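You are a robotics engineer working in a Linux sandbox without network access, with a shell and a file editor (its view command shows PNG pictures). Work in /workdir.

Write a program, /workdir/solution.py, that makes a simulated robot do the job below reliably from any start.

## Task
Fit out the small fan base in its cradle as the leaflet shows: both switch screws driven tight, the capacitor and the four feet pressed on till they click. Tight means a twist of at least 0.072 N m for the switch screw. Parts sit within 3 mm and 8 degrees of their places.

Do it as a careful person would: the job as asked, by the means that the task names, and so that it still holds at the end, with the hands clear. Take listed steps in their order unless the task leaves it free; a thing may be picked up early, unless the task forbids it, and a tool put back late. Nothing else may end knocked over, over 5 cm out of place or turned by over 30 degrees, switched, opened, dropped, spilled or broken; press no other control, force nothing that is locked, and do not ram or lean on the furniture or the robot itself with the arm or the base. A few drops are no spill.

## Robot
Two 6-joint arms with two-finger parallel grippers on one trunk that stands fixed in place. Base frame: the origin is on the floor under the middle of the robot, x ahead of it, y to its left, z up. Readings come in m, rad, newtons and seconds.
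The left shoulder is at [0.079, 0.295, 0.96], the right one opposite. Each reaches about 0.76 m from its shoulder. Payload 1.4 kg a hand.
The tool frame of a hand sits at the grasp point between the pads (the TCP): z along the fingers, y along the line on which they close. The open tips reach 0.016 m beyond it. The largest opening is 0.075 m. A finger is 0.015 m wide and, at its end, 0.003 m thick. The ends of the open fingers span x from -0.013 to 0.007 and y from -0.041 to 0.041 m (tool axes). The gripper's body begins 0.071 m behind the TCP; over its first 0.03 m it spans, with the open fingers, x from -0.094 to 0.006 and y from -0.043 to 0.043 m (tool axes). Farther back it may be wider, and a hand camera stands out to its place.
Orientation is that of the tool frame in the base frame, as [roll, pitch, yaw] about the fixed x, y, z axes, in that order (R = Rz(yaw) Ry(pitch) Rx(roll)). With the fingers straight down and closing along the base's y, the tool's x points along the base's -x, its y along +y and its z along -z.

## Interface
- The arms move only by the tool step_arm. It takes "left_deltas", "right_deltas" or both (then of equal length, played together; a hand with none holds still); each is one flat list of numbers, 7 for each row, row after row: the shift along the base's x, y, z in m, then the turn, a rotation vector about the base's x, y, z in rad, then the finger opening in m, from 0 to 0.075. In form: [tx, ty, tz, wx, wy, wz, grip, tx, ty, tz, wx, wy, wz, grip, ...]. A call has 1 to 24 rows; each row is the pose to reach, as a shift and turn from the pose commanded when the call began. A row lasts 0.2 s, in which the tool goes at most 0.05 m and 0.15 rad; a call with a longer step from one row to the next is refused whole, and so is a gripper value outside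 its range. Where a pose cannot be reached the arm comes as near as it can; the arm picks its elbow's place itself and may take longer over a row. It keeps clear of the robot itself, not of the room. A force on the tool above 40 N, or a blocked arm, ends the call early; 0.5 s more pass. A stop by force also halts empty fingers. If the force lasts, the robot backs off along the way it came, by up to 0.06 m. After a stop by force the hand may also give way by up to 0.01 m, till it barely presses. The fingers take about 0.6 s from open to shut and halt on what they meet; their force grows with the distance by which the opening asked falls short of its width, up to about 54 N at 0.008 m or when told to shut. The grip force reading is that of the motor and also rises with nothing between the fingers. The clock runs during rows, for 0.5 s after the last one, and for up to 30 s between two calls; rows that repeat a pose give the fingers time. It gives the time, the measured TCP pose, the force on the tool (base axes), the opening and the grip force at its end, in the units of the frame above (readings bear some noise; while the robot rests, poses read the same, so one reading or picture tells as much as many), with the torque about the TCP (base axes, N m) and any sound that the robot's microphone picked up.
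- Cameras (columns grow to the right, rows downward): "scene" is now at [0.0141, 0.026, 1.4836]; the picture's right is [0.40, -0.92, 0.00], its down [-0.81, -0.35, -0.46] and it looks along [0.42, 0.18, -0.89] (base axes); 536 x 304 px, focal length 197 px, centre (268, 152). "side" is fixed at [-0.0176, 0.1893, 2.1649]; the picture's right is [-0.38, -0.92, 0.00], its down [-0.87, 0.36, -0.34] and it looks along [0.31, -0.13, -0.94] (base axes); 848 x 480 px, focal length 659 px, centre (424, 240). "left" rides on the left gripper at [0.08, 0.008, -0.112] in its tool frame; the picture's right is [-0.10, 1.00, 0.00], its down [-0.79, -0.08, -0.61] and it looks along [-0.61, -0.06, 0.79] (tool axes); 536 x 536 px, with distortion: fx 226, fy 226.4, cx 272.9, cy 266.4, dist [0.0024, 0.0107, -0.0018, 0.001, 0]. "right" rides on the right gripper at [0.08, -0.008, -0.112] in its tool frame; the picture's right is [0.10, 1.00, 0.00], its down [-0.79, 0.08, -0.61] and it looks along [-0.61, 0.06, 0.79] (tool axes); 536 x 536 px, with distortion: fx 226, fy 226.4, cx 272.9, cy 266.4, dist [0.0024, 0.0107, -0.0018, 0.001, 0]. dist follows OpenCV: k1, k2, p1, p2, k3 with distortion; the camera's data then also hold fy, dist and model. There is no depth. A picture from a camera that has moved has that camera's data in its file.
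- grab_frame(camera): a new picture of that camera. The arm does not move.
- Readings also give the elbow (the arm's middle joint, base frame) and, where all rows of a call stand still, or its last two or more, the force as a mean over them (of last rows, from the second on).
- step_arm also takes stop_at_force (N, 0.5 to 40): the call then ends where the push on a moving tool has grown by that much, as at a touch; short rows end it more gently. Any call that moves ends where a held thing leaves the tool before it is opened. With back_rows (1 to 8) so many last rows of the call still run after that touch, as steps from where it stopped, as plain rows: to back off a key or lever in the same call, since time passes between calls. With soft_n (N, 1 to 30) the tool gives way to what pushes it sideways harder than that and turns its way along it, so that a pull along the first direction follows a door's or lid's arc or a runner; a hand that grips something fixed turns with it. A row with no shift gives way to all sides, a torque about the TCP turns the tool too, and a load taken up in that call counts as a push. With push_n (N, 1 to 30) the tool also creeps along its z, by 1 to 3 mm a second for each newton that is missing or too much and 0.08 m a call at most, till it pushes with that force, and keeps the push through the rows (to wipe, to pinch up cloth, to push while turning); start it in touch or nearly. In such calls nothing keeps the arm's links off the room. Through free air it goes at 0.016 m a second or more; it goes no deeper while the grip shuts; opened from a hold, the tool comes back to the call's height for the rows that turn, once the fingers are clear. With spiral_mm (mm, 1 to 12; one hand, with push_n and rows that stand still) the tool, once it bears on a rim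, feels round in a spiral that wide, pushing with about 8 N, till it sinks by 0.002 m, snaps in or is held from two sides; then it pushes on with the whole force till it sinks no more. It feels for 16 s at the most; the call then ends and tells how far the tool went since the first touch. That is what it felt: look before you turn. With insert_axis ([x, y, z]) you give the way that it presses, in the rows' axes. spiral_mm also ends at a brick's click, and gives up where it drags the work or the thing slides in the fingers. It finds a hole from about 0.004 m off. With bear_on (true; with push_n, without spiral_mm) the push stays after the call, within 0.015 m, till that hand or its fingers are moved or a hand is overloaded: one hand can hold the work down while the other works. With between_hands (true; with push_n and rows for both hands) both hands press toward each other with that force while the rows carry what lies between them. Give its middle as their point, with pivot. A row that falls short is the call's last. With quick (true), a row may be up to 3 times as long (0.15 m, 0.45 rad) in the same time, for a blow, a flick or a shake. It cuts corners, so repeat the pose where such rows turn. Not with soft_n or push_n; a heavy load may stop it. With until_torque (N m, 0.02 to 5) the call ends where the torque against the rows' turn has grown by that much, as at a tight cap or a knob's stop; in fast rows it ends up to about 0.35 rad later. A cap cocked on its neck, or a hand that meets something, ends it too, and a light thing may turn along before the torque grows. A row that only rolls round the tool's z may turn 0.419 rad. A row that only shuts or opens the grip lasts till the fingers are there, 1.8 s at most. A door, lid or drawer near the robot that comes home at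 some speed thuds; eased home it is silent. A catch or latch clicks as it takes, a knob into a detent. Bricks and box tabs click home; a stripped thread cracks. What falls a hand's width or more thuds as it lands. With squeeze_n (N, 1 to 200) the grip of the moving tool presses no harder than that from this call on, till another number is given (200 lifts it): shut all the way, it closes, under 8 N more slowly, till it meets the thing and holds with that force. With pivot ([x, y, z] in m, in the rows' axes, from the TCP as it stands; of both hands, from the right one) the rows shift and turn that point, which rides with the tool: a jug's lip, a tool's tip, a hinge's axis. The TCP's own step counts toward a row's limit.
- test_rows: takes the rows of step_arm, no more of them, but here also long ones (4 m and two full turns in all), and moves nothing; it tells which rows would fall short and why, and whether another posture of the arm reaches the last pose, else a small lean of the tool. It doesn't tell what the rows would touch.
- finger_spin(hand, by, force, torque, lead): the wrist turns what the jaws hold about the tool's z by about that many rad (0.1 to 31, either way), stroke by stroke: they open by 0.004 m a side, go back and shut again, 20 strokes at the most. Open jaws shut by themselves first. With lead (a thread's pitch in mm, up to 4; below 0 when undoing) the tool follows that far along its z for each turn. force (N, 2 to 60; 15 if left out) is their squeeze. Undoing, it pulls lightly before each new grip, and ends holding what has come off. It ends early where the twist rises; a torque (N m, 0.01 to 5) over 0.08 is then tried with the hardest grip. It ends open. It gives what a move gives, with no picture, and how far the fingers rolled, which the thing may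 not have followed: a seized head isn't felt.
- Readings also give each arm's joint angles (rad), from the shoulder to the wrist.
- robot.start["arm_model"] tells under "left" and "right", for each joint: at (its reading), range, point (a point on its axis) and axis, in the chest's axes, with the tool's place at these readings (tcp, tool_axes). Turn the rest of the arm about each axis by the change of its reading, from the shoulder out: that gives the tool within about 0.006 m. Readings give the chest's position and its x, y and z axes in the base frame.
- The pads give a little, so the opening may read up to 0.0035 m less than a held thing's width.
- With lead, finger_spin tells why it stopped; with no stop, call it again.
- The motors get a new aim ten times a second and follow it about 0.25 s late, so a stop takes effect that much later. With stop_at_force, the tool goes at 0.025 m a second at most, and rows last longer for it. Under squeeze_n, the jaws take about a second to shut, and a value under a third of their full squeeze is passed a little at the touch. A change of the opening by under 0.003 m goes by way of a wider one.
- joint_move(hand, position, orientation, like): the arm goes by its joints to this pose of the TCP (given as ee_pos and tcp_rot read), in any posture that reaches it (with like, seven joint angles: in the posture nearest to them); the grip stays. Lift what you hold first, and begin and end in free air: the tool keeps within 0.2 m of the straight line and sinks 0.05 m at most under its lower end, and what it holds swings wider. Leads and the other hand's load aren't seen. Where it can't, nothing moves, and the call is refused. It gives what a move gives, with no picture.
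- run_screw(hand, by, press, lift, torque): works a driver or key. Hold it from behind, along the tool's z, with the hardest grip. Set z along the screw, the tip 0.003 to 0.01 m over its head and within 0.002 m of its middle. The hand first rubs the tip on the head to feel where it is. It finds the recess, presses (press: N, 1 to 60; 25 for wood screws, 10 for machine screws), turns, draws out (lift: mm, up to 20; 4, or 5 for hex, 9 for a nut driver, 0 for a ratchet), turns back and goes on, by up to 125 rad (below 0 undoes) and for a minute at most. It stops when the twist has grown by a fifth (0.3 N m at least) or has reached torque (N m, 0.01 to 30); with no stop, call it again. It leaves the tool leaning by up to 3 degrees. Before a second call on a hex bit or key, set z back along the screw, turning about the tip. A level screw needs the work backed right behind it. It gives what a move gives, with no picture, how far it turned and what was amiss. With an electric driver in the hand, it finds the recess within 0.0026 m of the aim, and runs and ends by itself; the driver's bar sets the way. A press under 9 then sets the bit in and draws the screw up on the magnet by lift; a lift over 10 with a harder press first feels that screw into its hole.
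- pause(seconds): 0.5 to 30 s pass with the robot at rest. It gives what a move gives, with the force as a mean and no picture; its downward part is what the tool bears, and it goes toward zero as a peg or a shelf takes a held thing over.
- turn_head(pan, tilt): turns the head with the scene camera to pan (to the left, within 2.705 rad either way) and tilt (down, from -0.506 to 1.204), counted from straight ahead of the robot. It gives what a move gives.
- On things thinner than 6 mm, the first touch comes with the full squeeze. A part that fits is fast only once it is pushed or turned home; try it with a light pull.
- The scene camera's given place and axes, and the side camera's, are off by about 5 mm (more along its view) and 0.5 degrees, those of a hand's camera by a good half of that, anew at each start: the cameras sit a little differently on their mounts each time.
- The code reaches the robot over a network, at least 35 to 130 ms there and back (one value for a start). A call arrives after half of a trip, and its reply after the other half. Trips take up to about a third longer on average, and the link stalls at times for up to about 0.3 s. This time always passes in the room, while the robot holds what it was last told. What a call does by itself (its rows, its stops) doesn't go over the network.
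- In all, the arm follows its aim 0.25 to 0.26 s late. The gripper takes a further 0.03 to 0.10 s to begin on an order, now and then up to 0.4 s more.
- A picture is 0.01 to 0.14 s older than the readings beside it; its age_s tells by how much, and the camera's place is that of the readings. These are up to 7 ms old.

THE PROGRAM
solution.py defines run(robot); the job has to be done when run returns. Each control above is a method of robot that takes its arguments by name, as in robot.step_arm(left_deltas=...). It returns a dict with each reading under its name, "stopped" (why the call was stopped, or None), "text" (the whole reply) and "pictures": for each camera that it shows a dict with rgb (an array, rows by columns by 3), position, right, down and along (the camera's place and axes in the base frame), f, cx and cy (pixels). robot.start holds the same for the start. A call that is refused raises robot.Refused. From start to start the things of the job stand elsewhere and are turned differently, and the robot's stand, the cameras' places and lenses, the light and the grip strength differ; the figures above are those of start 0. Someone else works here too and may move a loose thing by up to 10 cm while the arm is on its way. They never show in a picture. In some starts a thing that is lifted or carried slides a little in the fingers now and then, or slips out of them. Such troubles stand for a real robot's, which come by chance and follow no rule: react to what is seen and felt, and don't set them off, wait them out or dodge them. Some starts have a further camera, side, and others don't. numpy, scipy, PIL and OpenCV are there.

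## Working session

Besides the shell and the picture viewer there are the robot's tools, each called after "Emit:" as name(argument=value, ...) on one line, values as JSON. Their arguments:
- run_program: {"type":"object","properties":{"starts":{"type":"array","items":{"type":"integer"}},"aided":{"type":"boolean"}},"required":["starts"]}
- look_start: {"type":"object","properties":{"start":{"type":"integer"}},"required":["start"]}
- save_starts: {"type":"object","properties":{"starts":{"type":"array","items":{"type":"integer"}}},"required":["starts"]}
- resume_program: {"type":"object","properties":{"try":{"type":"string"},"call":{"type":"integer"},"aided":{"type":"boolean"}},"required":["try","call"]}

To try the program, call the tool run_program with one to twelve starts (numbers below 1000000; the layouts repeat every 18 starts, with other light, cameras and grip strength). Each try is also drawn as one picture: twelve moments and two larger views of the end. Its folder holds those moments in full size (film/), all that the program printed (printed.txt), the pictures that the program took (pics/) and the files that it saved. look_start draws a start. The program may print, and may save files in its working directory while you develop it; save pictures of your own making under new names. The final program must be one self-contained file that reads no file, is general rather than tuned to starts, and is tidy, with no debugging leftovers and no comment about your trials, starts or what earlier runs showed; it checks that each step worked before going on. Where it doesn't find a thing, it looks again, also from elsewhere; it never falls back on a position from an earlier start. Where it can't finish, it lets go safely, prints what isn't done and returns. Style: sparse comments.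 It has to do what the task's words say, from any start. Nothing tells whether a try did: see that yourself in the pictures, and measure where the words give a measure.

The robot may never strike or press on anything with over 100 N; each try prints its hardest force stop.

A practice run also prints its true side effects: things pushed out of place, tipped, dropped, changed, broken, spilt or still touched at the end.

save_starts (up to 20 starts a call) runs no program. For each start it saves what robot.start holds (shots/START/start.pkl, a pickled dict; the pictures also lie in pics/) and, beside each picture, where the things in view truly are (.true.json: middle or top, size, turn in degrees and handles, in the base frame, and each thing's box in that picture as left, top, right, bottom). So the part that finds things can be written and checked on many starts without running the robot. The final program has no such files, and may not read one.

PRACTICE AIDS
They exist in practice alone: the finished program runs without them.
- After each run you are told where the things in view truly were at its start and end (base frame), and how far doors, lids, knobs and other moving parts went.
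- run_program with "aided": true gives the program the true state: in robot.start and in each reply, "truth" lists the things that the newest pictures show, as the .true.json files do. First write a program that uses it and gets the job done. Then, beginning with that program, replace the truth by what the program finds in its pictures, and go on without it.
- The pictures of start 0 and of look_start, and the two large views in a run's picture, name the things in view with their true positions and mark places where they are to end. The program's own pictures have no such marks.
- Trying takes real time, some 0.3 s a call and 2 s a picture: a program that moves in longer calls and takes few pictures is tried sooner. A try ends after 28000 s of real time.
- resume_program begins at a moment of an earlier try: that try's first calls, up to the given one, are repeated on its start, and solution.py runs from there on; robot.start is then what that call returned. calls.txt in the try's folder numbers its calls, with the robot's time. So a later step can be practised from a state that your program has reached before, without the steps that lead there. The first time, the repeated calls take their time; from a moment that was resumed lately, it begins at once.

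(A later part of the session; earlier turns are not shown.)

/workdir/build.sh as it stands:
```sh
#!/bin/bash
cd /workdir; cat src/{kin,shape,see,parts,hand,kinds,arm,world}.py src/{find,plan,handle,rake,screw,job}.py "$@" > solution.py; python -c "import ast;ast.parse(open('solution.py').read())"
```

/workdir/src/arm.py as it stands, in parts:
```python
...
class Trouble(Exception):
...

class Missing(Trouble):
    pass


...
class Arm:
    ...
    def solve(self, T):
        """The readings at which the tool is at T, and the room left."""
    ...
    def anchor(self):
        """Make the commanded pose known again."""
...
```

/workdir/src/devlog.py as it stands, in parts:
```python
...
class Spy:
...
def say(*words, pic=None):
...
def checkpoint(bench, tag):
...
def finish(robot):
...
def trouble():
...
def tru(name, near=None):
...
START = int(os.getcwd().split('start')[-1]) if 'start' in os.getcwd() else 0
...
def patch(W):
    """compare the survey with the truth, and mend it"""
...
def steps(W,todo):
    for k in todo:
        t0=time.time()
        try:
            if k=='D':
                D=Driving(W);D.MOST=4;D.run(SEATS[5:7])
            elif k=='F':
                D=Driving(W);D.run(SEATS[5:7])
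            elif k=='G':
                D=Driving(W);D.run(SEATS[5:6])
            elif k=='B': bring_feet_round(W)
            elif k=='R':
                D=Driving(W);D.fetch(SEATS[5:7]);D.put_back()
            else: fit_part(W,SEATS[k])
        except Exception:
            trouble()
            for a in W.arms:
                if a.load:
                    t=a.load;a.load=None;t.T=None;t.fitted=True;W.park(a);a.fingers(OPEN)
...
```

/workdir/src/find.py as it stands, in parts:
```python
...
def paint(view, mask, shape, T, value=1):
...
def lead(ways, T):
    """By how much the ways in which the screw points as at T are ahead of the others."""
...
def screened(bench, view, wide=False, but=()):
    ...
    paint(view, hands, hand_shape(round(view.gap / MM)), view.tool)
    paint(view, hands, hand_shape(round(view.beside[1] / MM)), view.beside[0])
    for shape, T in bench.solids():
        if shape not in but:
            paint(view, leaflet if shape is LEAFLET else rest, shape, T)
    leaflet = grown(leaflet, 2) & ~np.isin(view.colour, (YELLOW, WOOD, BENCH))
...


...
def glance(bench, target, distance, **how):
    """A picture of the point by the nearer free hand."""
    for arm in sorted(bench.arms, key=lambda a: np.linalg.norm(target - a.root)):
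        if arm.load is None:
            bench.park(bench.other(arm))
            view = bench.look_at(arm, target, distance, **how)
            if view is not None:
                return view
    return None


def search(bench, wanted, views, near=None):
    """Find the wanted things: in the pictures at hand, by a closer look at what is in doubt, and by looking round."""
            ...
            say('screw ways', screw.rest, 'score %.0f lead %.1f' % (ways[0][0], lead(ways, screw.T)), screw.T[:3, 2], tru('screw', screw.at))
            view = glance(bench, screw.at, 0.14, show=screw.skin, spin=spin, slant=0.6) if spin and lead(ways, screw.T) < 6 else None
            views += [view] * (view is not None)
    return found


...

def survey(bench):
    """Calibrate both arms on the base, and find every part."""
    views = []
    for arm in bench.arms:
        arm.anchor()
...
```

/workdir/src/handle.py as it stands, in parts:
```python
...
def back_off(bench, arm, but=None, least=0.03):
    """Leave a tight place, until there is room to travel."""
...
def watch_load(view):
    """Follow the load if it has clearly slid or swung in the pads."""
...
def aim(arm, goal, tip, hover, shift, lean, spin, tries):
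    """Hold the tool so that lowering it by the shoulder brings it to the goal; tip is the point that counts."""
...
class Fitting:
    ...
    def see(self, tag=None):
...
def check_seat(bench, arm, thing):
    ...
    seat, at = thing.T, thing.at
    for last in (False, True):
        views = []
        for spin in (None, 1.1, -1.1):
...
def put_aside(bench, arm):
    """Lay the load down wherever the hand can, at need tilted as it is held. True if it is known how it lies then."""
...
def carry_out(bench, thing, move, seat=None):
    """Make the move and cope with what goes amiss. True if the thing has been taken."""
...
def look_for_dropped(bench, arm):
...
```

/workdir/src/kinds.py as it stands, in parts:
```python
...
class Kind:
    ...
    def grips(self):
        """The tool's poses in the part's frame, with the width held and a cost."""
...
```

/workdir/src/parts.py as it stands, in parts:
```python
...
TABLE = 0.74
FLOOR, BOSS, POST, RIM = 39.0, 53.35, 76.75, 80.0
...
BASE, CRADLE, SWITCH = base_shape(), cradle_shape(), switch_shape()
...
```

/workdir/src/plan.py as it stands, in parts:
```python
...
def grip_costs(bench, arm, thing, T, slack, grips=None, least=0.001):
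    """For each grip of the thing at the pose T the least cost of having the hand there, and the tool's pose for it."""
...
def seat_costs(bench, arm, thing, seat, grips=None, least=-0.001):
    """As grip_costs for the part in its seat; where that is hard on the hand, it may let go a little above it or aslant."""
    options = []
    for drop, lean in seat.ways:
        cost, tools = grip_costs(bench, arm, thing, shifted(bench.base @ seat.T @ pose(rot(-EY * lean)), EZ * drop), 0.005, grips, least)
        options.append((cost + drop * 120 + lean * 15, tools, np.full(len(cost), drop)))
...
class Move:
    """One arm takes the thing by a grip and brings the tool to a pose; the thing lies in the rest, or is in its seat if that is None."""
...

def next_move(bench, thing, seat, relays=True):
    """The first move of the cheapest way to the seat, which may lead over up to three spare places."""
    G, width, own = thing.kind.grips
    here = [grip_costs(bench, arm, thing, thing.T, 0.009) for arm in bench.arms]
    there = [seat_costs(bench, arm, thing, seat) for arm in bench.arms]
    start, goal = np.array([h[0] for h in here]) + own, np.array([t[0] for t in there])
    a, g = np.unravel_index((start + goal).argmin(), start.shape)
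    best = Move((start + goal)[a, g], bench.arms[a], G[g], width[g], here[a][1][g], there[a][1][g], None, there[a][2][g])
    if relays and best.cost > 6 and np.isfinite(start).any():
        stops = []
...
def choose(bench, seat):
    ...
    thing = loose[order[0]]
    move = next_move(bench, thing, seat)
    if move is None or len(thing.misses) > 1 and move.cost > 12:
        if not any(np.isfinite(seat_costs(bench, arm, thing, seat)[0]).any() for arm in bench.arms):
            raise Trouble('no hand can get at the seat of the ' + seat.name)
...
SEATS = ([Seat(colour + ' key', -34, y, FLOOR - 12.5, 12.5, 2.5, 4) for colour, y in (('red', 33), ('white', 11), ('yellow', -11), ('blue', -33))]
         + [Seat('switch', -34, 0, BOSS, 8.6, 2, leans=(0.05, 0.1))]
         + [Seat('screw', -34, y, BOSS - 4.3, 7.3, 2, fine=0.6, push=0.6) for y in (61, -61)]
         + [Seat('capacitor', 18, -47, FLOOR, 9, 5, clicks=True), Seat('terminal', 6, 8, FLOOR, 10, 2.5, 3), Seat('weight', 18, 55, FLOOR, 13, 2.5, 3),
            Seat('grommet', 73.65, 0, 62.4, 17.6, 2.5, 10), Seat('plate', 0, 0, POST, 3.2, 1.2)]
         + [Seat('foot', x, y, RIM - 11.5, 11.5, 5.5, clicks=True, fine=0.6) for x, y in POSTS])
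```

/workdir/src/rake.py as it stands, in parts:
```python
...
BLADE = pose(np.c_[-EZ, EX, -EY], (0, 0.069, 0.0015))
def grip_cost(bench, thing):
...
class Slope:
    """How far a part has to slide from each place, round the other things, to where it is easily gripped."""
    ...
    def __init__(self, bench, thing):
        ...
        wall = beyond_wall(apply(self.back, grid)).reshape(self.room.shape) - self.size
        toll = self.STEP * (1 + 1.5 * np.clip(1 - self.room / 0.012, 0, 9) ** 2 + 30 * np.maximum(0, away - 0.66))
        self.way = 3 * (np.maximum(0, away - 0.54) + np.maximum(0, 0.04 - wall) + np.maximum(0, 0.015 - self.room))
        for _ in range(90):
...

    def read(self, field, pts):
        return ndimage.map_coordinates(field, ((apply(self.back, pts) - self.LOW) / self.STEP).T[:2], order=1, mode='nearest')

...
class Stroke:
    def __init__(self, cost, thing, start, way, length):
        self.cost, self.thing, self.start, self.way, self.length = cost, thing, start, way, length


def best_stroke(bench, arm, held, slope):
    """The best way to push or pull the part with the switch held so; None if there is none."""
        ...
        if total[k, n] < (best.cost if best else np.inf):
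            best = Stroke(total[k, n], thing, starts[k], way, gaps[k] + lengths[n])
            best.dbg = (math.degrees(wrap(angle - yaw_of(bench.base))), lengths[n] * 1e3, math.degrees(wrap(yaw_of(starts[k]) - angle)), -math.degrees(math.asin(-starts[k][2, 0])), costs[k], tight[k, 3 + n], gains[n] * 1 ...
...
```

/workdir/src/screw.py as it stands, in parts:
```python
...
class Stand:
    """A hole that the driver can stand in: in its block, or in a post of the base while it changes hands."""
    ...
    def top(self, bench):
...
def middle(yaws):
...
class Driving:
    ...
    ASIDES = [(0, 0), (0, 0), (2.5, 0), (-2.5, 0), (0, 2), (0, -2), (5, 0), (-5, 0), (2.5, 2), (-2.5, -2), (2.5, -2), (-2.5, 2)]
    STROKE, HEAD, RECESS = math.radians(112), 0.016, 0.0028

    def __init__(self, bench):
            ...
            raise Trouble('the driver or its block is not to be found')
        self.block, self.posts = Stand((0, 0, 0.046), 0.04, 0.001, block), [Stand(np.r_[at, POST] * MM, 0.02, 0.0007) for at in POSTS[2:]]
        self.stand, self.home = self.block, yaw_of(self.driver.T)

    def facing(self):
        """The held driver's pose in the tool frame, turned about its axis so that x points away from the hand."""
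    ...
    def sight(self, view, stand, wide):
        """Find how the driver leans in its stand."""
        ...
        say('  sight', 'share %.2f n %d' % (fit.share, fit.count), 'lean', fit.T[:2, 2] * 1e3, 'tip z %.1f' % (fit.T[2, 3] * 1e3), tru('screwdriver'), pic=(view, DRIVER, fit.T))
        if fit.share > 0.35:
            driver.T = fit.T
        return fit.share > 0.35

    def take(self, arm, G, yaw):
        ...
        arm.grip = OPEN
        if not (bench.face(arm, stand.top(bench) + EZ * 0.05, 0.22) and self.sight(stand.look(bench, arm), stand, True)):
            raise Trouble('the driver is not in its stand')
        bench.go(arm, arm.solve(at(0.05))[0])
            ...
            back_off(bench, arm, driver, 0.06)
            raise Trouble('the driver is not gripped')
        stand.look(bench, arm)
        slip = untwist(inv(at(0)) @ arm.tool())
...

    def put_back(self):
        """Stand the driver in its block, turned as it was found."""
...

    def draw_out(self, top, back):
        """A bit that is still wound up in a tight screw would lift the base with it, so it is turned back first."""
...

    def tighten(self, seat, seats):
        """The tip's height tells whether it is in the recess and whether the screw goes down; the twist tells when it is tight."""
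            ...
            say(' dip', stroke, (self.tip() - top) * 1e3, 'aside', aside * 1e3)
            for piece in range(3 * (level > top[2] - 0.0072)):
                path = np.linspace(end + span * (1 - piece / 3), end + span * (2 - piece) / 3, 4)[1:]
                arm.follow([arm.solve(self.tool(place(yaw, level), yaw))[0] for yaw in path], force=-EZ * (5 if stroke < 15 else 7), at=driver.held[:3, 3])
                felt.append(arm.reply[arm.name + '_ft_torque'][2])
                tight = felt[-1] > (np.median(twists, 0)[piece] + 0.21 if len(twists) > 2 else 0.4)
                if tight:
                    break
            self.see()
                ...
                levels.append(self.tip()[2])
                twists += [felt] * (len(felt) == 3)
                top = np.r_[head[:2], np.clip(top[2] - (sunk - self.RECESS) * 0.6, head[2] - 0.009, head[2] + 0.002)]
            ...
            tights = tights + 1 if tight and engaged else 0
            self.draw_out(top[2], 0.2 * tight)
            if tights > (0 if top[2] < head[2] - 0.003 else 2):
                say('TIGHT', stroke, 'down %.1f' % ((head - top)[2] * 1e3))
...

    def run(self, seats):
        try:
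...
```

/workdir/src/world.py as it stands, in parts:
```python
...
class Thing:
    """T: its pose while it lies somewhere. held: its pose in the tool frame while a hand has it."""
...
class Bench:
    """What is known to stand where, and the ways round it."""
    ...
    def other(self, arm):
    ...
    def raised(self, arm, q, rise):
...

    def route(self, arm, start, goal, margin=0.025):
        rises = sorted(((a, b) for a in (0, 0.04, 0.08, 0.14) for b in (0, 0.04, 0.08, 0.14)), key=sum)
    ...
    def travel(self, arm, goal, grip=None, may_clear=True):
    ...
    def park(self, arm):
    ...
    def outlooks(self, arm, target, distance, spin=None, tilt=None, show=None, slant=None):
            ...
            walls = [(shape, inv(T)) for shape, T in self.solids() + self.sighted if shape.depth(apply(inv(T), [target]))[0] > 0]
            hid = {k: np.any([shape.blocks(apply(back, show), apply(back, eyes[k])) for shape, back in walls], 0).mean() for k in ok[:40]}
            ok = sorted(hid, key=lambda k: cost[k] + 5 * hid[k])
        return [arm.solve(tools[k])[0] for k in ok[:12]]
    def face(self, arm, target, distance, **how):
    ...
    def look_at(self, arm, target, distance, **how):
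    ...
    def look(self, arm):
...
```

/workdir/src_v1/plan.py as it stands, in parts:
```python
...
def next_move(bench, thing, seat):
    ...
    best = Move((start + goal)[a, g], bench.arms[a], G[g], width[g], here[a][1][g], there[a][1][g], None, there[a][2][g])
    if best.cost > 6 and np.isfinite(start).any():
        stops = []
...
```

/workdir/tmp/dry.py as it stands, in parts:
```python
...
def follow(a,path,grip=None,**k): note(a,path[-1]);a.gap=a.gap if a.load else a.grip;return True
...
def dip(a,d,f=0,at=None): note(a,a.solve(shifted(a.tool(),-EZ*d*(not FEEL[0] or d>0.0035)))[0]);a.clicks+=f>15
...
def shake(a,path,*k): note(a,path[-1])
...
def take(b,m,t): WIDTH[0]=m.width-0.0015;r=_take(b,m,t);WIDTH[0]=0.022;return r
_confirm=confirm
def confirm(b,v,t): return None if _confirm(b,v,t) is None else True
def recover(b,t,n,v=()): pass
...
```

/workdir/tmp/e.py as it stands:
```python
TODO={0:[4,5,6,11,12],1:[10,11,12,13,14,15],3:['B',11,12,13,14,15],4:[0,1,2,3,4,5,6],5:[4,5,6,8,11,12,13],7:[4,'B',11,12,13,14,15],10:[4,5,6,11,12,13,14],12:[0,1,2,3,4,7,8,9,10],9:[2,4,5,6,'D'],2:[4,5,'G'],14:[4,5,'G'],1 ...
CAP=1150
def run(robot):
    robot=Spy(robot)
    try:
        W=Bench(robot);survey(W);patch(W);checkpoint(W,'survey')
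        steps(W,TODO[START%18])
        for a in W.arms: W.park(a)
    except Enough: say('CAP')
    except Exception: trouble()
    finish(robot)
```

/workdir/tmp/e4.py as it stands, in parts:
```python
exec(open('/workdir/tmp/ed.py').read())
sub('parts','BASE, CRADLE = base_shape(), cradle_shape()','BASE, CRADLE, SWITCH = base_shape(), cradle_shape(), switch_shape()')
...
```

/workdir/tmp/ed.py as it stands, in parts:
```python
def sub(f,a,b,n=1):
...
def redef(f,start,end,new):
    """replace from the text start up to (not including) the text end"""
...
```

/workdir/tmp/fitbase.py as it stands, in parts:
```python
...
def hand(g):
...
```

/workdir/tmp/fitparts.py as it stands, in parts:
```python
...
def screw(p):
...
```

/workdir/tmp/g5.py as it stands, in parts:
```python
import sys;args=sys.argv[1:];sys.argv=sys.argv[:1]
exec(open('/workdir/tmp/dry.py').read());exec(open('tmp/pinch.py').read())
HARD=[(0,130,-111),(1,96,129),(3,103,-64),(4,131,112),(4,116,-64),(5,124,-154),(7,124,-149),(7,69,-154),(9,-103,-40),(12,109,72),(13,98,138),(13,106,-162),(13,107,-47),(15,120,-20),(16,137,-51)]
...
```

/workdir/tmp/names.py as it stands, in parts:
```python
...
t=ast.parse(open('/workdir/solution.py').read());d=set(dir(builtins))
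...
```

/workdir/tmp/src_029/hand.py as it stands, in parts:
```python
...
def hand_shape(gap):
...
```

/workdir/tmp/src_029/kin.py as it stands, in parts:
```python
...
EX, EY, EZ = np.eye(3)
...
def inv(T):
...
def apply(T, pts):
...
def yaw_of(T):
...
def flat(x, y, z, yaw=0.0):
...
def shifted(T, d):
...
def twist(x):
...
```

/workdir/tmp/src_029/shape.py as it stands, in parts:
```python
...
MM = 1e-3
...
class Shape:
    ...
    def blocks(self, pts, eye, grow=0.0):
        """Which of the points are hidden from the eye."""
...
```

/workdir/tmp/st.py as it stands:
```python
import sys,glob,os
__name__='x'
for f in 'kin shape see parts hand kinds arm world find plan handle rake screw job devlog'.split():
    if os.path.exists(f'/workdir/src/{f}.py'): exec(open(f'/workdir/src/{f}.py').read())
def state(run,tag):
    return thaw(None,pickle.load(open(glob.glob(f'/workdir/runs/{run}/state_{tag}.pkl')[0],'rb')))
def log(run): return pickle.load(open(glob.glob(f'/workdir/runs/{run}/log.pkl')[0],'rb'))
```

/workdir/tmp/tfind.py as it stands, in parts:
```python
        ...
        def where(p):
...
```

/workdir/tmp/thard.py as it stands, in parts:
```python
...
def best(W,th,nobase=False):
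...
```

```bash
cd /workdir; cat tmp/ed.py; cat > tmp/p1.py <<'E'
exec(open('/workdir/tmp/ed.py').read())
sub('rake','self.way = 3 * (np.maximum(0, away - 0.54) + np.maximum(0, 0.04 - wall) + np.maximum(0, 0.015 - self.room))',
 'self.way = 8 * (np.maximum(0, away - 0.54) + np.maximum(0, 0.04 - wall) + np.maximum(0, 0.015 - self.room))')
sub('rake','toll = self.STEP * (1 + 1.5 * np.clip(1 - self.room / 0.012, 0, 9) ** 2 + 30 * np.maximum(0, away - 0.66))',
 'toll = self.STEP * (1 + 1.5 * np.clip(1 - self.room / 0.012, 0, 9) ** 2 + 30 * np.maximum(0, away - 0.68) + 30 * np.maximum(0, 0.035 - wall))')
sub('rake','''    def __init__(self, cost, thing, start, way, length):
        self.cost, self.thing, self.start, self.way, self.length = cost, thing, start, way, length
''','''    """The blade is let down at the start, and goes along the way: over the gap to the thing, and then on by the length."""

    def __init__(self, cost, thing, start, way, gap, length):
        self.cost, self.thing, self.start, self.way, self.gap, self.length = cost, thing, start, way, gap, length
''')
sub('rake','way, gaps[k] + lengths[n])','way, gaps[k], lengths[n])')
open('/workdir/src/rake.py','a').write('''

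def rake(bench, arm, stroke):
    """Make the stroke, and find the part again."""
    switch, thing, way = arm.load, stroke.thing, stroke.way

    def tool(height, along=0.0):
        return shifted(stroke.start, EZ * height + way * along) @ inv(switch.held @ BLADE)

    def tip():
        return (switch.held @ BLADE)[:3, 3]

    def blade(tag=None):
        view = watch_load(bench.look(arm))
        at = apply(arm.tool(), tip()) - stroke.start[:3, 3]
        if tag:
            say(tag, 'along %.0f aside %.1f z %.1f' % (at @ way * 1e3, at @ np.cross(EZ, way) * 1e3, at[2] * 1e3), 'base %.2f' % view.share, tru(thing.name.split()[-1], thing.at), tru('switch'),
                pic=(view, SWITCH, view.load) if tag != ' draw' else None)
        return at

    def watched(height):
        blade()
        return tool(height)

    bench.park(bench.other(arm))
    if not bench.travel(arm, arm.solve(tool(0.045))[0]):
        return
    arm.follow([arm.solve(watched(0.035))[0]], pace=0.3)
    aim(arm, lambda: watched(0.028), tip(), 0.004, 2.5, 60, 100, 5)
    arm.follow([arm.solve(tool(0.01))[0]], pace=0.3)
    aim(arm, lambda: watched(0), tip(), 0.006, 2.5, 60, 100, 5)
    arm.dip(blade(' over')[2] + 0.001)
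    stops = np.linspace(0, stroke.gap + stroke.length, int((stroke.gap + stroke.length) / 0.02) + 2)
    pull, at = way * 0.5 - EZ * 0.8, blade(' down')
    for start, stop in zip(stops, stops[1:]):
        arm.shake([arm.solve(tool(0, s))[0] for s in (start, stop, stop)], [0.9] * 8, pull, tip())
        at = blade(' draw')
        pull -= np.clip(60 * (at - way * stop), -0.4, 0.4) * (1, 1, at[2] > 0.002)
    clear = arm.solve(shifted(arm.tool(), EZ * 0.006 - way * 0.005))[0]
    arm.follow([clear, bench.raised(arm, clear, 0.02), bench.raised(arm, clear, 0.04)], pace=0.3)
    recover(bench, thing, thing.at + way * (at @ way - stroke.gap))
    say('raked', thing.name, thing.rest, apply(inv(bench.base), thing.at)[:2] * 1e3, thing.at, tru(thing.name.split()[-1], thing.at))


def fetch_rake(bench, arm, switch, costs):
    goals = [(costs if other is arm else costs + np.inf, [None] * len(costs), np.zeros(len(costs))) for other in bench.arms]
    for _ in range(6):
        move = next_move(bench, switch, goals)
        if move is None:
            return
        if move.rest is not None:
            carry_out(bench, switch, move)
        else:
            bench.park(bench.other(arm))
            if take(bench, move, switch):
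                return


def gather(bench):
    """Draw the parts that no hand can grip where they lie to where one can, with the switch for a rake."""
    switch = next(t for t in bench.things if t.shape is SWITCH)
    G, _, own = switch.kind.grips
    B = inv(BLADE) @ G
    costs = np.where((B[:, 2, 3] > 0.1) & (B[:, 1, 1] > 0.9) & (B[:, 0, 2] > 0), ((B[:, 2, 2] + 0.25) / 0.15) ** 2, np.inf)
    usual, holder = inv(G[(costs + own).argmin()]), None
    far = [t for t in bench.things if t is not switch and any(t.name == seat.name for seat in SEATS)]
    tries = dict.fromkeys(far, 0)
    for _ in range(24):
        for arm in bench.arms:
            arm.fix = np.eye(4)
        far = [t for t in far if tries[t] < 10 and grip_cost(bench, t) > 7]
        slopes = [Slope(bench, t) for t in far]
        strokes = [(stroke.cost + 3 * (arm is not holder) + 10 * slope.left, arm, stroke) for slope in slopes for arm in bench.arms
                   for stroke in [best_stroke(bench, arm, switch.held if arm is holder else usual, slope)] if stroke]
        if not strokes:
            break
        _, arm, stroke = min(strokes, key=lambda s: s[0])
        say('stroke', stroke.thing.name, arm.name, 'cost %.1f' % stroke.cost, np.array(stroke.dbg), [t.name for t in far])
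        tries[stroke.thing] += 1
        try:
            if arm is holder:
                rake(bench, arm, stroke)
            else:
                lay_down(bench, holder)
                fetch_rake(bench, arm, switch, costs)
        except Dropped:
            look_for_dropped(bench, next(arm for arm in bench.arms if arm.load))
        holder = next((arm for arm in bench.arms if arm.load), None)
    lay_down(bench, holder)


def lay_down(bench, arm):
    thing = arm and arm.load
    if thing and not put_aside(bench, arm):
        recover(bench, thing, thing.at)
''')
sub('rake','''
    def read(self, field, pts):''','''        self.left = self.read(self.way, [thing.at])[0]

    def read(self, field, pts):''')
sub('plan','''def next_move(bench, thing, seat, relays=True):
    """The first move of the cheapest way to the seat, which may lead over up to three spare places."""''','''def next_move(bench, thing, there):
    """The first move of the cheapest way to a goal, given as by seat_costs for each arm; it may lead over up to three spare places."""''')
sub('plan','''    there = [seat_costs(bench, arm, thing, seat) for arm in bench.arms]
    start, goal''','''    start, goal''')
sub('plan','if relays and best.cost > 6','if best.cost > 6')
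sub('plan','''    move = next_move(bench, thing, seat)
    if move is None or len(thing.misses) > 1 and move.cost > 12:
        if not any(np.isfinite(seat_costs(bench, arm, thing, seat)[0]).any() for arm in bench.arms):''','''    there = [seat_costs(bench, arm, thing, seat) for arm in bench.arms]
    move = next_move(bench, thing, there)
    if move is None or len(thing.misses) > 1 and move.cost > 12:
        if not any(np.isfinite(costs).any() for costs, _, _ in there):''')
sub('find','''    """A picture of the point by the nearer free hand."""
    for arm in sorted(bench.arms, key=lambda a: np.linalg.norm(target - a.root)):
        if arm.load is None:
            bench.park(bench.other(arm))
            view = bench.look_at(arm, target, distance, **how)
            if view is not None:
                return view
    return None''','''    """A picture of the point by the nearer hand."""
    for arm in sorted(bench.arms, key=lambda a: np.linalg.norm(target - a.root)):
        bench.park(bench.other(arm))
        view = bench.look_at(arm, target, distance, **how)
        if view is not None:
            return view
    return None''')
sub('find','''    paint(view, hands, hand_shape(round(view.beside[1] / MM)), view.beside[0])
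''','''    paint(view, hands, hand_shape(round(view.beside[1] / MM)), view.beside[0])
    if view.load is not None:
        paint(view, hands, view.arm.load.shape, view.load)
''')
sub('find','''            view = glance(bench, screw.at, 0.14, show=screw.skin, spin=spin, slant=0.6) if spin and lead(ways, screw.T) < 6 else None
''','''            if spin is None or lead(ways, screw.T) > 6:
                break
            view = glance(bench, screw.at, 0.14, show=screw.skin, spin=spin, slant=0.6)
''')
sub('world','''            hid = {k: np.any([shape.blocks(apply(back, show), apply(back, eyes[k])) for shape, back in walls], 0).mean() for k in ok[:40]}
''','''            hid = {}
            for k in ok[:40]:
                load = [(arm.load.shape, inv(tools[k] @ arm.load.held))] if arm.load else []
                hid[k] = np.any([shape.blocks(apply(back, show), apply(back, eyes[k])) for shape, back in walls + load], 0).mean()
''')
sub('devlog',"            elif k=='B':","            elif k=='K': gather(W)\n            elif k=='B':")
sub('job','''    survey(bench)
''','''    survey(bench)
    gather(bench)
''')
E
python tmp/p1.py; ./build.sh src/devlog.py tmp/e.py; python tmp/names.py; cat tmp/dry.py; sed -n 1,112p src/devlog.py
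```

```text
def sub(f,a,b,n=1):
    f='/workdir/src/'+f+'.py' if '/' not in f else f
    s=open(f).read();assert s.count(a)>=1,(f,a);open(f,'w').write(s.replace(a,b) if n==0 else s.replace(a,b,n))
def redef(f,start,end,new):
    """replace from the text start up to (not including) the text end"""
    f='/workdir/src/'+f+'.py';s=open(f).read();i=s.index(start);j=s.index(end,i+1) if end else len(s);open(f,'w').write(s[:i]+new+s[j:])
undefined {'STATE'}
# dry run on a true bench with a perfect kinematic robot and blind cameras
exec(open('/workdir/tmp/st.py').read())
import time
class Dry:
    Refused=KeyError
    def __init__(s): s.n=0;s.t=0;s.truth=None;s.log=sys.stdout
def load(st):
    W=thaw(None,pickle.load(open(f'/workdir/tmp/tb{st}.pkl','rb')));W.learning=False
    for a in W.arms: a.fix=np.eye(4);a.clicks=0;a.play=np.zeros(6)
    for s in SEATS: s.done=False
    return W
SPY=Dry();cv2.imwrite=lambda *a:0
def note(a,q): a.q=np.array(q);a.sent=a.chain.fk(a.q);a.reply={'stopped':None,'text':'',a.name+'_ft_torque':[0,0,0]};SPY.n+=1
def follow(a,path,grip=None,**k): note(a,path[-1]);a.gap=a.gap if a.load else a.grip;return True
def settle(a,goal,w,offset=0,tries=0): note(a,a.solve(shifted(goal(),EZ*(np.ravel(offset*np.ones(6))[2]*0.002)))[0]);return 0
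def dip(a,d,f=0,at=None): note(a,a.solve(shifted(a.tool(),-EZ*d*(not FEEL[0] or d>0.0035)))[0]);a.clicks+=f>15
FEEL=[0];_feel=Fitting.feel
def feel(s): FEEL[0]=1;_feel(s);FEEL[0]=0
Fitting.feel=feel
def shake(a,path,*k): note(a,path[-1])
def fingers(a,g): a.grip=g;a.gap=g if g else WIDTH[0]
WIDTH=[0.022];Arm.follow,Arm.settle,Arm.dip,Arm.shake,Arm.fingers=follow,settle,dip,shake,fingers
PIC=pickle.load(open('/workdir/runs/017_start50/log.pkl','rb'))['start']['pictures']
class Cam:
    def grab_frame(s,camera): return {'pictures':{camera:dict(PIC[camera],rgb=np.full((536,536,3),128,np.uint8))}}
_take=take
def take(b,m,t): WIDTH[0]=m.width-0.0015;r=_take(b,m,t);WIDTH[0]=0.022;return r
_confirm=confirm
def confirm(b,v,t): return None if _confirm(b,v,t) is None else True
def recover(b,t,n,v=()): pass
_gauge=gauge
def gauge(v): _gauge(v);return True
_sits=sits
BAD=[int(os.environ.get('BAD',0))]
def sits(v,t): _sits(v,t);BAD[0]-=1;return BAD[0]<0
_sight=Driving.sight
Driving.sight=lambda s,*a:(_sight(s,*a),True)[1]
if __name__=='x' and len(sys.argv)>2:
    W=load(int(sys.argv[1]));W.robot=Cam();checkpoint=lambda *a:0
    steps(W,eval(sys.argv[2]))


import pickle, time, traceback, os, base64, zlib
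np.set_printoptions(precision=1, suppress=True, linewidth=200)
SPY = None
class Enough(BaseException): pass
CAP = 1e9
class Spy:
    def __init__(s, robot):
        global SPY
        SPY = s
        s._r = robot; s.start = robot.start; s.Refused = robot.Refused; s.calls = []; s.n = 0; s.t = 0; s.truth = None; s.log = open('log.txt', 'w'); s.pics = 0
    def __getattr__(s, k):
        f = getattr(s._r, k)
        def g(**kw):
            s.n += 1
            if s.t > CAP: raise Enough()
            o = f(**kw); s.t = o.get('t', s.t)
            if o.get('truth') is not None: s.truth = o['truth']
            s.pics += k == 'grab_frame'
            if o.get('stopped') or extra(o.get('text', '')) and k != 'grab_frame': say('  !!', k, extra(o['text'])[:300])
            s.calls.append((k, kw, {a: ({c: {x: y for x, y in p.items() if x != 'rgb'} for c, p in b.items()} if a == 'pictures' else b) for a, b in o.items()}))
            return o
        return g
def extra(text):
    return ' | '.join(l for l in text.split('\n') if l and not l.startswith(('left', 'right', 'chest', 'head', 't:', 'stops so far')))
def draw(v, shape, T, size=300):
    uv = v.project(apply(T, shape.hull)); lo, hi = uv.min(0), uv.max(0); c = (lo + hi) / 2; r = min(max(hi - lo) / 2 * 1.25 + 14, 270); k = size / (2 * r)
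    M = np.array([[k, 0, k * (0.5 - c[0] + r) - 0.5], [0, k, k * (0.5 - c[1] + r) - 0.5]])
    im = cv2.warpAffine(v.rgb, M, (size, size), flags=cv2.INTER_CUBIC).astype(np.float32)
    im = (255 * np.clip(im / max(np.percentile(im, 99.5), 1), 0, 1) ** 0.8).astype(np.uint8)[..., ::-1].copy()
    idx = v.visible(shape, T)
    if len(idx):
        for p in v.project(apply(T, shape.P[idx])) @ M[:, :2].T + M[:, 2]:
            cv2.circle(im, (int(p[0] * 16), int(p[1] * 16)), 12, (255, 0, 255), -1, cv2.LINE_AA, 4)
    return im[::-1, ::-1].copy()
def say(*words, pic=None):
    line = '%d %.0fs ' % (SPY.n, SPY.t) + ' '.join(np.array2string(w, precision=2 if abs(w).max() <= 1 else 1) if isinstance(w, np.ndarray) and w.size else str(w) for w in words)
    print(line, file=SPY.log, flush=True)
    for i, p in enumerate([] if pic is None else pic if isinstance(pic, list) else [pic]):
        im = draw(*p); cv2.putText(im, '%d %s' % (SPY.n, words[0]), (3, 14), 0, 0.5, (0, 0, 255), 1)
        cv2.imwrite('dbg_%04d_%d.jpg' % (SPY.n, i), im)
def freeze(bench):
    arms = [{k: v for k, v in a.__dict__.items() if k not in ('robot', 'chain', 'load')} | {'chain': a.chain.__dict__, 'load': bench.things.index(a.load) if a.load else None} for a in bench.arms]
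    things = [{k: v for k, v in t.__dict__.items() if k not in ('kind', 'shape')} for t in bench.things]
    rest = {k: v for k, v in bench.__dict__.items() if k not in ('robot', 'arms', 'things', 'rig', 'clutter')}
    sight = [(bench.arms.index(s[0]),) + s[1:] for s in bench.rig.sightings]
    return dict(arms=arms, things=things, rest=rest, sight=sight, base=bench.rig.base, clutter=(bench.clutter.back, np.packbits(bench.clutter.field < 0)), floor=np.packbits(bench.clutter.floor == 0), n=SPY.n if SPY else 0, done=[s.done for s in SEATS])
def thaw(robot, d):
    W = Bench.__new__(Bench); W.__dict__.update(d['rest']); W.robot = robot; W.things = []; W.arms = []
    for t in d['things']:
        th = Thing(t['name'], None, 0); th.__dict__.update(t); W.things.append(th)
    for a in d['arms']:
        A = Arm.__new__(Arm); A.__dict__.update(a); A.dbg = []; A.robot = robot; A.chain = Chain.__new__(Chain); A.chain.__dict__.update(a['chain'])
        A.load = None if a['load'] is None else W.things[a['load']]; W.arms.append(A)
    W.rig = Rig(W.arms, d['base']); W.rig.sightings = [(W.arms[s[0]],) + s[1:] for s in d['sight']]
    W.clutter = Clutter.__new__(Clutter); W.clutter.back = d['clutter'][0]
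    solid = np.unpackbits(d['clutter'][1])[:np.prod(Clutter.CELLS)].reshape(Clutter.CELLS) > 0
    W.clutter.field = ndimage.distance_transform_edt(~solid).astype(np.float32) * Clutter.STEP - 0.002
    fl = np.unpackbits(d['floor'])[:104 * 200].reshape(104, 200) > 0 if 'floor' in d else solid.any(2)
    W.clutter.floor = ndimage.distance_transform_edt(~fl).astype(np.float32) * Clutter.STEP
    for a in W.arms: a.__dict__.setdefault('tint_doubt', 0.4)
    W.__dict__.setdefault('sighted', [])
    for s, d in zip(SEATS, d.get('done', [])): s.done = d
    return W
def checkpoint(bench, tag):
    pickle.dump(freeze(bench), open('state_%s.pkl' % tag, 'wb')); say('CHECKPOINT', tag)
def resumed(robot):
    d = pickle.loads(zlib.decompress(base64.b64decode(STATE))); robot.n = d['n']
    return thaw(robot, d)
def finish(robot):
    import resource
    print('calls', robot.n, 'pics', robot.pics, 't', robot.t, 'cpu', round(time.process_time()), 'MB', resource.getrusage(0).ru_maxrss // 1024)
    pickle.dump(dict(calls=robot.calls, start=robot.start), open('log.pkl', 'wb'))
def trouble():
    say('EXC', traceback.format_exc()[-700:] if not isinstance(sys.exc_info()[1], Trouble) else sys.exc_info()[1])
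def tru(name, near=None):
    L = [t for t in SPY.truth or [] if name in t['name'] and 'centre' in t and (name != 'screw' or 'driver' not in t['name'])]
    if near is not None: L = sorted(L, key=lambda t: np.linalg.norm(t['centre'] - near))[:1]
    return [(t['centre'], t['yaw'], t['tilt']) for t in L]
def tru_in(bench, thing, goal):
    """true centre of the thing less the model's centre in the seat, corrected by the true base"""
    L = tru(thing.name if 'key' not in thing.name else thing.name.split()[0], apply(goal, thing.kind.middle))
    if not L: return ''
    return 'TRUE %s tilt %s' % (np.round((np.array(L[0][0]) - apply(goal, thing.kind.middle)) * 1e3).astype(int).tolist(), L[0][2])
import sys
START = int(os.getcwd().split('start')[-1]) if 'start' in os.getcwd() else 0
SHORT={'ballast weight':'weight','cord grommet':'grommet','piano switch':'switch','push-in foot':'foot','run capacitor':'capacitor','switch screw':'screw','terminal block':'terminal','vented base plate':'plate','yellow cross screwdriver':'driver'}
def patch(W):
    """compare the survey with the truth, and mend it"""
    seen=[]
    for L in [SPY.start.get('truth')]+[c[2].get('truth') for c in SPY.calls]:
        for t in L or []:
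            if 'centre' in t and not any(o['name']==t['name'] and np.linalg.norm(np.subtract(o['centre'],t['centre']))<0.004 for o in seen): seen.append(t)
    b=[t for t in seen if t['name']=='small fan base']
    if not b: return say('no base in truth')
    b=b[0];M=W.base@inv(flat(b['centre'][0],b['centre'][1],TABLE,yaw_of(W.base)+wrap(math.radians(b['yaw']+90)-yaw_of(W.base),math.pi)))
    good=[t for t in W.things if 'block' in t.name]
    for t in seen:
        n=SHORT.get(t['name'],t['name'].replace('piano ',''))
        if n not in KINDS or 'block' in n: continue
        c=apply(M,t['centre']);k=KINDS[n];r=int(np.argmin([abs(np.degrees(np.arccos(R[2,2]))-t['tilt']) for R in k.rests]))
        m=[x for x in W.things if x.name==n and np.linalg.norm((x.at-c)[:2])<0.008 and x.rest==r and (k.round or abs(wrap(yaw_of(x.T)-math.radians(t['yaw']+90)-yaw_of(M),math.pi))<0.2)]
        if m: good.append(m[0])
        else:
            say('PATCH',n,apply(inv(W.base),c)*1e3,t['yaw'],t['tilt'],'had',[(apply(inv(W.base),x.at)*1e3,x.rest) for x in W.things if x.name==n])
            T=flat(c[0],c[1],TABLE,math.radians(t['yaw']+90)+yaw_of(M))@k.rests[r]
            if n=='plate': T[2,3]=t['centre'][2]-0.0062
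            good.append(Thing(n,T,r))
    W.things=good
def steps(W,todo):
    for k in todo:
```

```bash
cd /workdir; ls tmp/tb*.pkl | tr '\n' ' '; cat > tmp/p1.py <<'E'
exec(open('/workdir/tmp/ed.py').read())
sub('/workdir/tmp/dry.py','def recover(b,t,n,v=()): pass','def recover(b,t,n,v=()): t.T=shifted(t.T,(n-t.at)*(1,1,0))')
sub('/workdir/tmp/dry.py',"def confirm(b,v,t): return None if _confirm(b,v,t) is None else True","def confirm(b,v,t):\n    T=t.T;r=_confirm(b,v,t);t.T=T;v.arm.fix=np.eye(4);return None if r is None else True")
sub('devlog',"""            T=flat(c[0],c[1],TABLE,math.radians(t['yaw']+90)+yaw_of(M))@k.rests[r]
            if n=='plate': T[2,3]=t['centre'][2]-0.0062
            good.append(Thing(n,T,r))
    W.things=good
""","")
E
python tmp/p1.py; (timeout 500 python tmp/dry.py 11 "['K']" > tmp/d1.txt 2>&1 &); timeout 500 python tmp/dry.py 13 "['K']" > tmp/d2.txt 2>&1; grep -v "^[0-9]* 0s  \|gauge\|confirm" tmp/d1.txt | cut -c1-200; grep -v "^[0-9]* 0s  \|gauge\|confirm" tmp/d2.txt | cut -c1-200
```

```text
tmp/tb0.pkl tmp/tb1.pkl tmp/tb10.pkl tmp/tb11.pkl tmp/tb12.pkl tmp/tb13.pkl tmp/tb14.pkl tmp/tb15.pkl tmp/tb16.pkl tmp/tb17.pkl tmp/tb2.pkl tmp/tb3.pkl tmp/tb4.pkl tmp/tb5.pkl tmp/tb6.pkl tmp/tb7.pkl tmp/tb8.pkl tmp/tb9.pkl 0 0s stroke foot left cost -4.0 [105.9  50.  180.    0.    0.    0.  -40.5] ['foot']
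6 0s take switch left q2 1.48 slack 24 room 6 off 0.0 n 0 [-0.05  0.07 -0.03 -0.26 -0.21 -0.05] gap 25.8 of 27.3 share 0.00 base 0.00
7 0s stroke foot left cost -4.0 [105.9  50.  180.    0.    0.    0.  -40.5] ['foot']
18 0s raked foot 0 [107.3  36.1] [0.63 0.22 0.75] []
18 0s stroke foot left cost -5.1 [  90.9   40.  -165.    -8.6    0.5    0.4  -60. ] ['foot']
29 0s raked foot 0 [106.7  76.1] [0.63 0.26 0.75] []
29 0s stroke foot left cost -4.1 [  90.9   40.  -150.   -17.2    2.6    1.3  -98.1] ['foot']
29 0s winding
40 0s raked foot 0 [106.1 116.1] [0.63 0.3  0.75] []
48 0s set down [  0.2  -0.3 -10.9] [0.33 0.01 0.75] []
48 0s STEP K real 23 s
0 0s stroke yellow key left cost -6.7 [-179.2   70.   180.     0.     0.     0.   -67.1] ['yellow key', 'weight', 'screw']
5 0s take switch left q2 1.62 slack 24 room 12 off 0.0 n 0 [-0.01  0.01  0.01 -0.04 -0.03 -0.01] gap 25.8 of 27.3 share 0.00 base 0.00
6 0s stroke yellow key left cost -6.7 [-179.2   70.   180.     0.     0.     0.   -67.1] ['yellow key', 'weight', 'screw']
18 0s raked yellow key 0 [ 28.  137.1] [0.64 0.27 0.75] []
18 0s stroke yellow key left cost -3.9 [ 165.8   40.  -180.     0.     0.7    0.   -46. ] ['yellow key', 'weight', 'screw']
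29 0s raked yellow key 0 [-10.8 146.9] [0.6  0.28 0.75] []
29 0s stroke weight right cost -8.0 [-134.2   70.   180.     0.     0.     0.   -83.1] ['weight', 'screw']
37 0s set down [ -0.    0.1 -11. ] [ 0.37 -0.03  0.75] []
37 0s move switch left cost 3.0 tilt 12 0 0.0 
42 0s take switch left q2 1.43 slack 24 room 6 off 0.0 n 0 [-0.   -0.02  0.01  0.05  0.    0.01] gap 25.8 of 27.3 share 0.00 base 0.00
51 0s set down [ -0.   0. -11.] [ 0.37 -0.08  0.75] []
57 0s take switch right q2 1.03 slack 24 room 6 off 0.0 n 0 [ 0.2   0.07 -0.02 -0.31  0.84 -0.05] gap 25.8 of 27.3 share 0.00 base 0.00
58 0s stroke weight right cost -8.0 [-134.2   70.   180.     0.     0.     0.   -83.1] ['weight', 'screw']
69 0s raked weight 0 [  57.1 -212.2] [ 0.66 -0.08  0.75] []
69 0s stroke screw right cost -3.4 [-89.2  50.  135.    0.    3.7   0.9 -83.6] ['screw']
79 0s raked screw 0 [107.7 -97. ] [0.71 0.04 0.75] []
79 0s stroke screw right cost -5.0 [-104.2   50.   150.     0.     2.     0.5  -75.7] ['screw']
89 0s raked screw 0 [  95.3 -145.5] [ 0.7  -0.01  0.75] []
89 0s stroke screw right cost -4.5 [ 165.8   40.  -150.    -8.6    1.5    0.2  -62.3] ['screw']
99 0s raked screw 0 [  56.5 -135.6] [ 0.66 -0.    0.75] []
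99 0s stroke screw right cost -5.4 [-179.2   50.   180.     0.     0.7    1.1  -72.1] ['screw']
109 0s raked screw 0 [   6.5 -136.3] [ 0.61 -0.    0.75] []
117 0s set down [ -0.8  -0.3 -11. ] [ 0.37 -0.03  0.75] []
117 0s STEP K real 39 s
```

```bash
cd /workdir; cat > tmp/p1.py <<'E'
exec(open('/workdir/tmp/ed.py').read())
redef('screw','    def draw_out(','    def tighten(','''    def twist(self):
        return self.arm.reply[self.arm.name + '_ft_torque'][2]

    def draw_out(self, top, wound):
        """A bit that is still wound up in a tight screw would lift the base with it, so it is turned back first."""
        arm = self.arm
        for _ in range(4):
            for _ in range(4):
                if abs(wound) > 0.05:
                    arm.shake([arm.q, arm.solve(self.tool(self.tip(), yaw_of(arm.tool() @ self.facing()) + 0.35 * wound))[0]], [0.8] * 4)
                    say(' unwound %.2f to %.2f' % (wound, self.twist()))
                    wound = self.twist()
            low, tool, deep = arm.q, arm.tool(), top - self.tip()[2]
            path = [arm.solve(shifted(tool, EZ * z))[0] for z in (0.002, deep + 0.008)]
            if not wound:
                arm.follow(path, pace=0.5)
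                return
            arm.shake([low] + path, [0.9] * 6)
            self.see()
            say(' drawn', (self.tip()[2] - top) * 1e3, (arm.tool() - tool)[:3, 3] * 1e3, arm.fix[:3, 3] * 1e3, self.twist(), tru('fan base'))
            if self.tip()[2] > top:
                return
            arm.shake([arm.q, low], [0.9] * 4)
            self.see()
            wound = math.copysign(max(0.08, abs(self.twist())), self.twist())

''')
sub('screw','''            for piece in range(3 * (level > top[2] - 0.0072)):
                path = np.linspace(end + span * (1 - piece / 3), end + span * (2 - piece) / 3, 4)[1:]''','''            for piece in range(self.PIECES * (level > top[2] - 0.0072)):
                path = end + span * (1 - (piece + np.array([0.5, 1])) / self.PIECES)''')
sub('screw','''                felt.append(arm.reply[arm.name + '_ft_torque'][2])
                tight = felt[-1] > (np.median(twists, 0)[piece] + 0.21 if len(twists) > 2 else 0.4)
                if tight:
                    break''','''                felt.append(self.twist())
                wound = felt[-1] - (np.median(twists, 0)[piece] if len(twists) > 2 else 0.15)
                tight = wound > 0.17
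                if tight:
                    break''')
sub('screw','twists += [felt] * (len(felt) == 3)','twists += [felt] * (not tight)')
sub('screw','''            self.draw_out(top[2], 0.2 * tight)
            if tights > (0 if top[2] < head[2] - 0.003 else 2):''','''            self.draw_out(top[2], wound if felt and wound > 0.08 else 0)
            if tights > (1 if top[2] < head[2] - 0.003 else 2):''')
sub('screw','STROKE, HEAD, RECESS = math.radians(112), 0.016, 0.0028','STROKE, PIECES, HEAD, RECESS = math.radians(112), 5, 0.016, 0.0028')
sub('screw','Stand(np.r_[at, POST] * MM, 0.02, 0.0007)','Stand(np.r_[at, POST] * MM, 0.014, 0.0007)')
sub('screw','''        if fit.share > 0.35:
            driver.T = fit.T
        return fit.share > 0.35
''','''        if fit.share < 0.5 and not wide:
            return self.sight(view, stand, True)
        if fit.share > 0.35:
            driver.T = fit.T
        return fit.share > 0.35

    def find(self):
        """Look for the driver and its block anew."""
        bench, driver, block = self.bench, self.driver, self.block.block
        near, driver.T, block.T, last = self.near, None, None, block.T
        found = {s.name: s for s in search(bench, {'driver': 1, 'tool block': 1}, [], near) if s.merit > 0.15}
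        block.T = found['tool block'].T if 'tool block' in found else last
        if 'driver' not in found:
            raise Missing('the driver is not to be found')
        driver.T, driver.rest = found['driver'].T, found['driver'].rest
        self.stand = None if driver.rest else min([self.block] + self.posts, key=lambda s: math.dist(s.top(bench), driver.at))

    def pick_up(self):
        """Take the driver from where it has fallen, so that it can be stood up again."""
        bench, driver, moves = self.bench, self.driver, []
        for arm, G, own in self.grips():
            cost, tools = grip_costs(bench, arm, driver, driver.T, 0.009, (G[None], np.array([0.0234])))
            if np.isfinite(cost[0]) and any(len(stand.yaws(bench, arm, G, driver)) for stand in self.posts):
                moves.append(Move(cost[0] + own, arm, G, 0.0234, tools[0]))
        if not moves:
            raise Trouble('the driver is out of reach')
        move = min(moves, key=lambda move: move.cost)
        bench.park(bench.other(move.arm))
        if not take(bench, move, driver):
            raise Mishap('the driver is not gripped')
        self.arm = move.arm
''')
sub('screw','''        if not (bench.face(arm, stand.top(bench) + EZ * 0.05, 0.22) and self.sight(stand.look(bench, arm), stand, True)):
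            raise Trouble('the driver is not in its stand')''','''        for spin in (None, 1.0, -1.0):
            show = stand.top(bench) + np.outer(np.arange(0.01, 0.1, 0.01), EZ)
            if bench.face(arm, show[4], 0.22, spin=spin, slant=0.8) and self.sight(stand.look(bench, arm), stand, True):
                break
        else:
            raise Mishap('the driver is not in its stand')''')
sub('screw',"raise Trouble('the driver is not gripped')\n        stand.look","raise Mishap('the driver is not gripped')\n        stand.look")
sub('screw','''        options = []
        for arm, G, cost in self.grips():
            spare''','''        if self.arm is None and self.stand is None:
            self.pick_up()
        options = []
        for arm, G, cost in self.grips():
            spare''')
sub('screw','''        for last in (False, True):
            arm, G = self.arm''','''        if self.arm is None:
            self.get_hold()
        for last in (False, True):
            arm, G = self.arm''')
sub('screw','''    def put_back(self):''','''    def get_hold(self):
        if self.stand is None:
            return self.pick_up()
        options = [(cost + 5 / len(yaws), arm, G, middle(yaws)) for arm, G, cost in self.grips()
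                   for yaws in [self.stand.yaws(self.bench, arm, G, self.driver)] if len(yaws)]
        if not options:
            raise Trouble('the driver is out of reach')
        self.take(*min(options, key=lambda o: o[0])[1:])

    def put_back(self):''')
redef('screw','    def run(self, seats):',None,'''    def persist(self, step, *args):
        """Do the step; if the driver gets lost on the way, find it and begin again."""
        for left in (3, 2, 1, 0):
            try:
                return step(*args)
            except (Mishap, Dropped) as trouble:
                say('MISHAP', trouble)
                if self.arm:
                    arm, self.arm = self.arm, None
                    self.near, self.stand, self.driver.held, arm.load = arm.tool()[:3, 3], None, None, None
                    arm.anchor()
                    back_off(self.bench, arm)
                elif self.driver.T is not None:
                    self.near = self.driver.at
                if not left:
                    raise
                if left < 3 or self.stand is None:
                    self.find()

    def run(self, seats):
        try:
            for k, seat in enumerate(seats):
                self.persist(self.tighten, seat, seats[k:])
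        finally:
            if self.stand is not self.block and (self.arm or self.driver.T is not None):
                self.persist(self.put_back)
''')
sub('screw',"self.stand, self.home = self.block, yaw_of(self.driver.T)","self.stand, self.home, self.near = self.block, yaw_of(self.driver.T), self.driver.at")
sub('arm','''class Missing(Trouble):''','''class Mishap(Trouble):
    pass


class Missing(Trouble):''')
E
python tmp/p1.py; ./build.sh src/devlog.py tmp/e.py; python tmp/names.py;  timeout 500 python tmp/dry.py 2 "[4,5,6,'D']" > tmp/d2.txt 2>&1; grep -v "^[0-9]* 0s  \|gauge\|confirm" tmp/d2.txt | cut -c1-200 | tail -30
```

```text
undefined {'STATE'}
0 0s move switch left cost 0.3 tilt 12 None 0.0 
6 0s take switch left q2 1.58 slack 24 room 6 off 0.0 n 0 [-0.02  0.02 -0.01 -0.07 -0.1  -0.01] gap 25.8 of 27.3 share 0.00 base 0.00
12 0s IN switch attempt 0
14 0s check switch share 0.00 n 226 base 0.00 [0. 0. 0. 0. 0. 0.] 
14 0s STEP 4 real 4 s
14 0s move screw left cost 1.0 tilt 0 None 0.0 
18 0s take screw left q2 1.60 slack 24 room 12 off 0.0 n 0 [-0.01  0.03 -0.01 -0.1  -0.05  0.  ] gap 7.5 of 9.0 share -0.31 base 0.00
28 0s IN screw attempt 0
30 0s check screw share 0.00 n 36 base 0.00 [0. 0. 0. 0. 0. 0.] 
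30 0s STEP 5 real 4 s
30 0s move screw left cost 1.0 tilt 0 None 0.0 
35 0s take screw left q2 1.46 slack 9 room 4 off 0.0 n 0 [ 0.01  0.03 -0.01 -0.1   0.03 -0.  ] gap 7.5 of 9.0 share -0.05 base 0.00
44 0s IN screw attempt 0
46 0s check screw share 0.00 n 36 base 0.00 [0. 0. 0. 0. 0. 0.] 
46 0s STEP 6 real 3 s
46 0s EXC the driver or its block is not to be found
46 0s STEP D real 0 s
```

```bash
cd /workdir; cat > tmp/e.py <<'E'
TODO={}
CAP=900
def run(robot):
    robot=Spy(robot)
    try:
        W=Bench(robot);survey(W);patch(W);checkpoint(W,'survey')
        steps(W,TODO.get(START%18,['K']))
        for a in W.arms: W.park(a)
    except Enough: say('CAP')
    except Exception: trouble()
    finish(robot)
E
./build.sh src/devlog.py tmp/e.py; cat tmp/sm.sh
```

```text
#!/bin/bash
for d in runs/$1_start*; do echo "== ${d#*start} (L$(( ${d#*start} % 18 )))"; grep -E "PATCH|move |IN |EXC|Error|STEP|DROPPED|BLOCK|badly|longer|not arr|SLID|TIGHT|!!.*(orce|lock|thud|crack)|no base" $d/log.txt | sed -E 's/ None 0.0 ?//; s/ real .*//; s/attempt //; s/cost //' | awk '{printf "%s %s", $1, ""; $1="";$2=""; printf "%s; ", substr($0,3,70)} END {print ""}'; done
```

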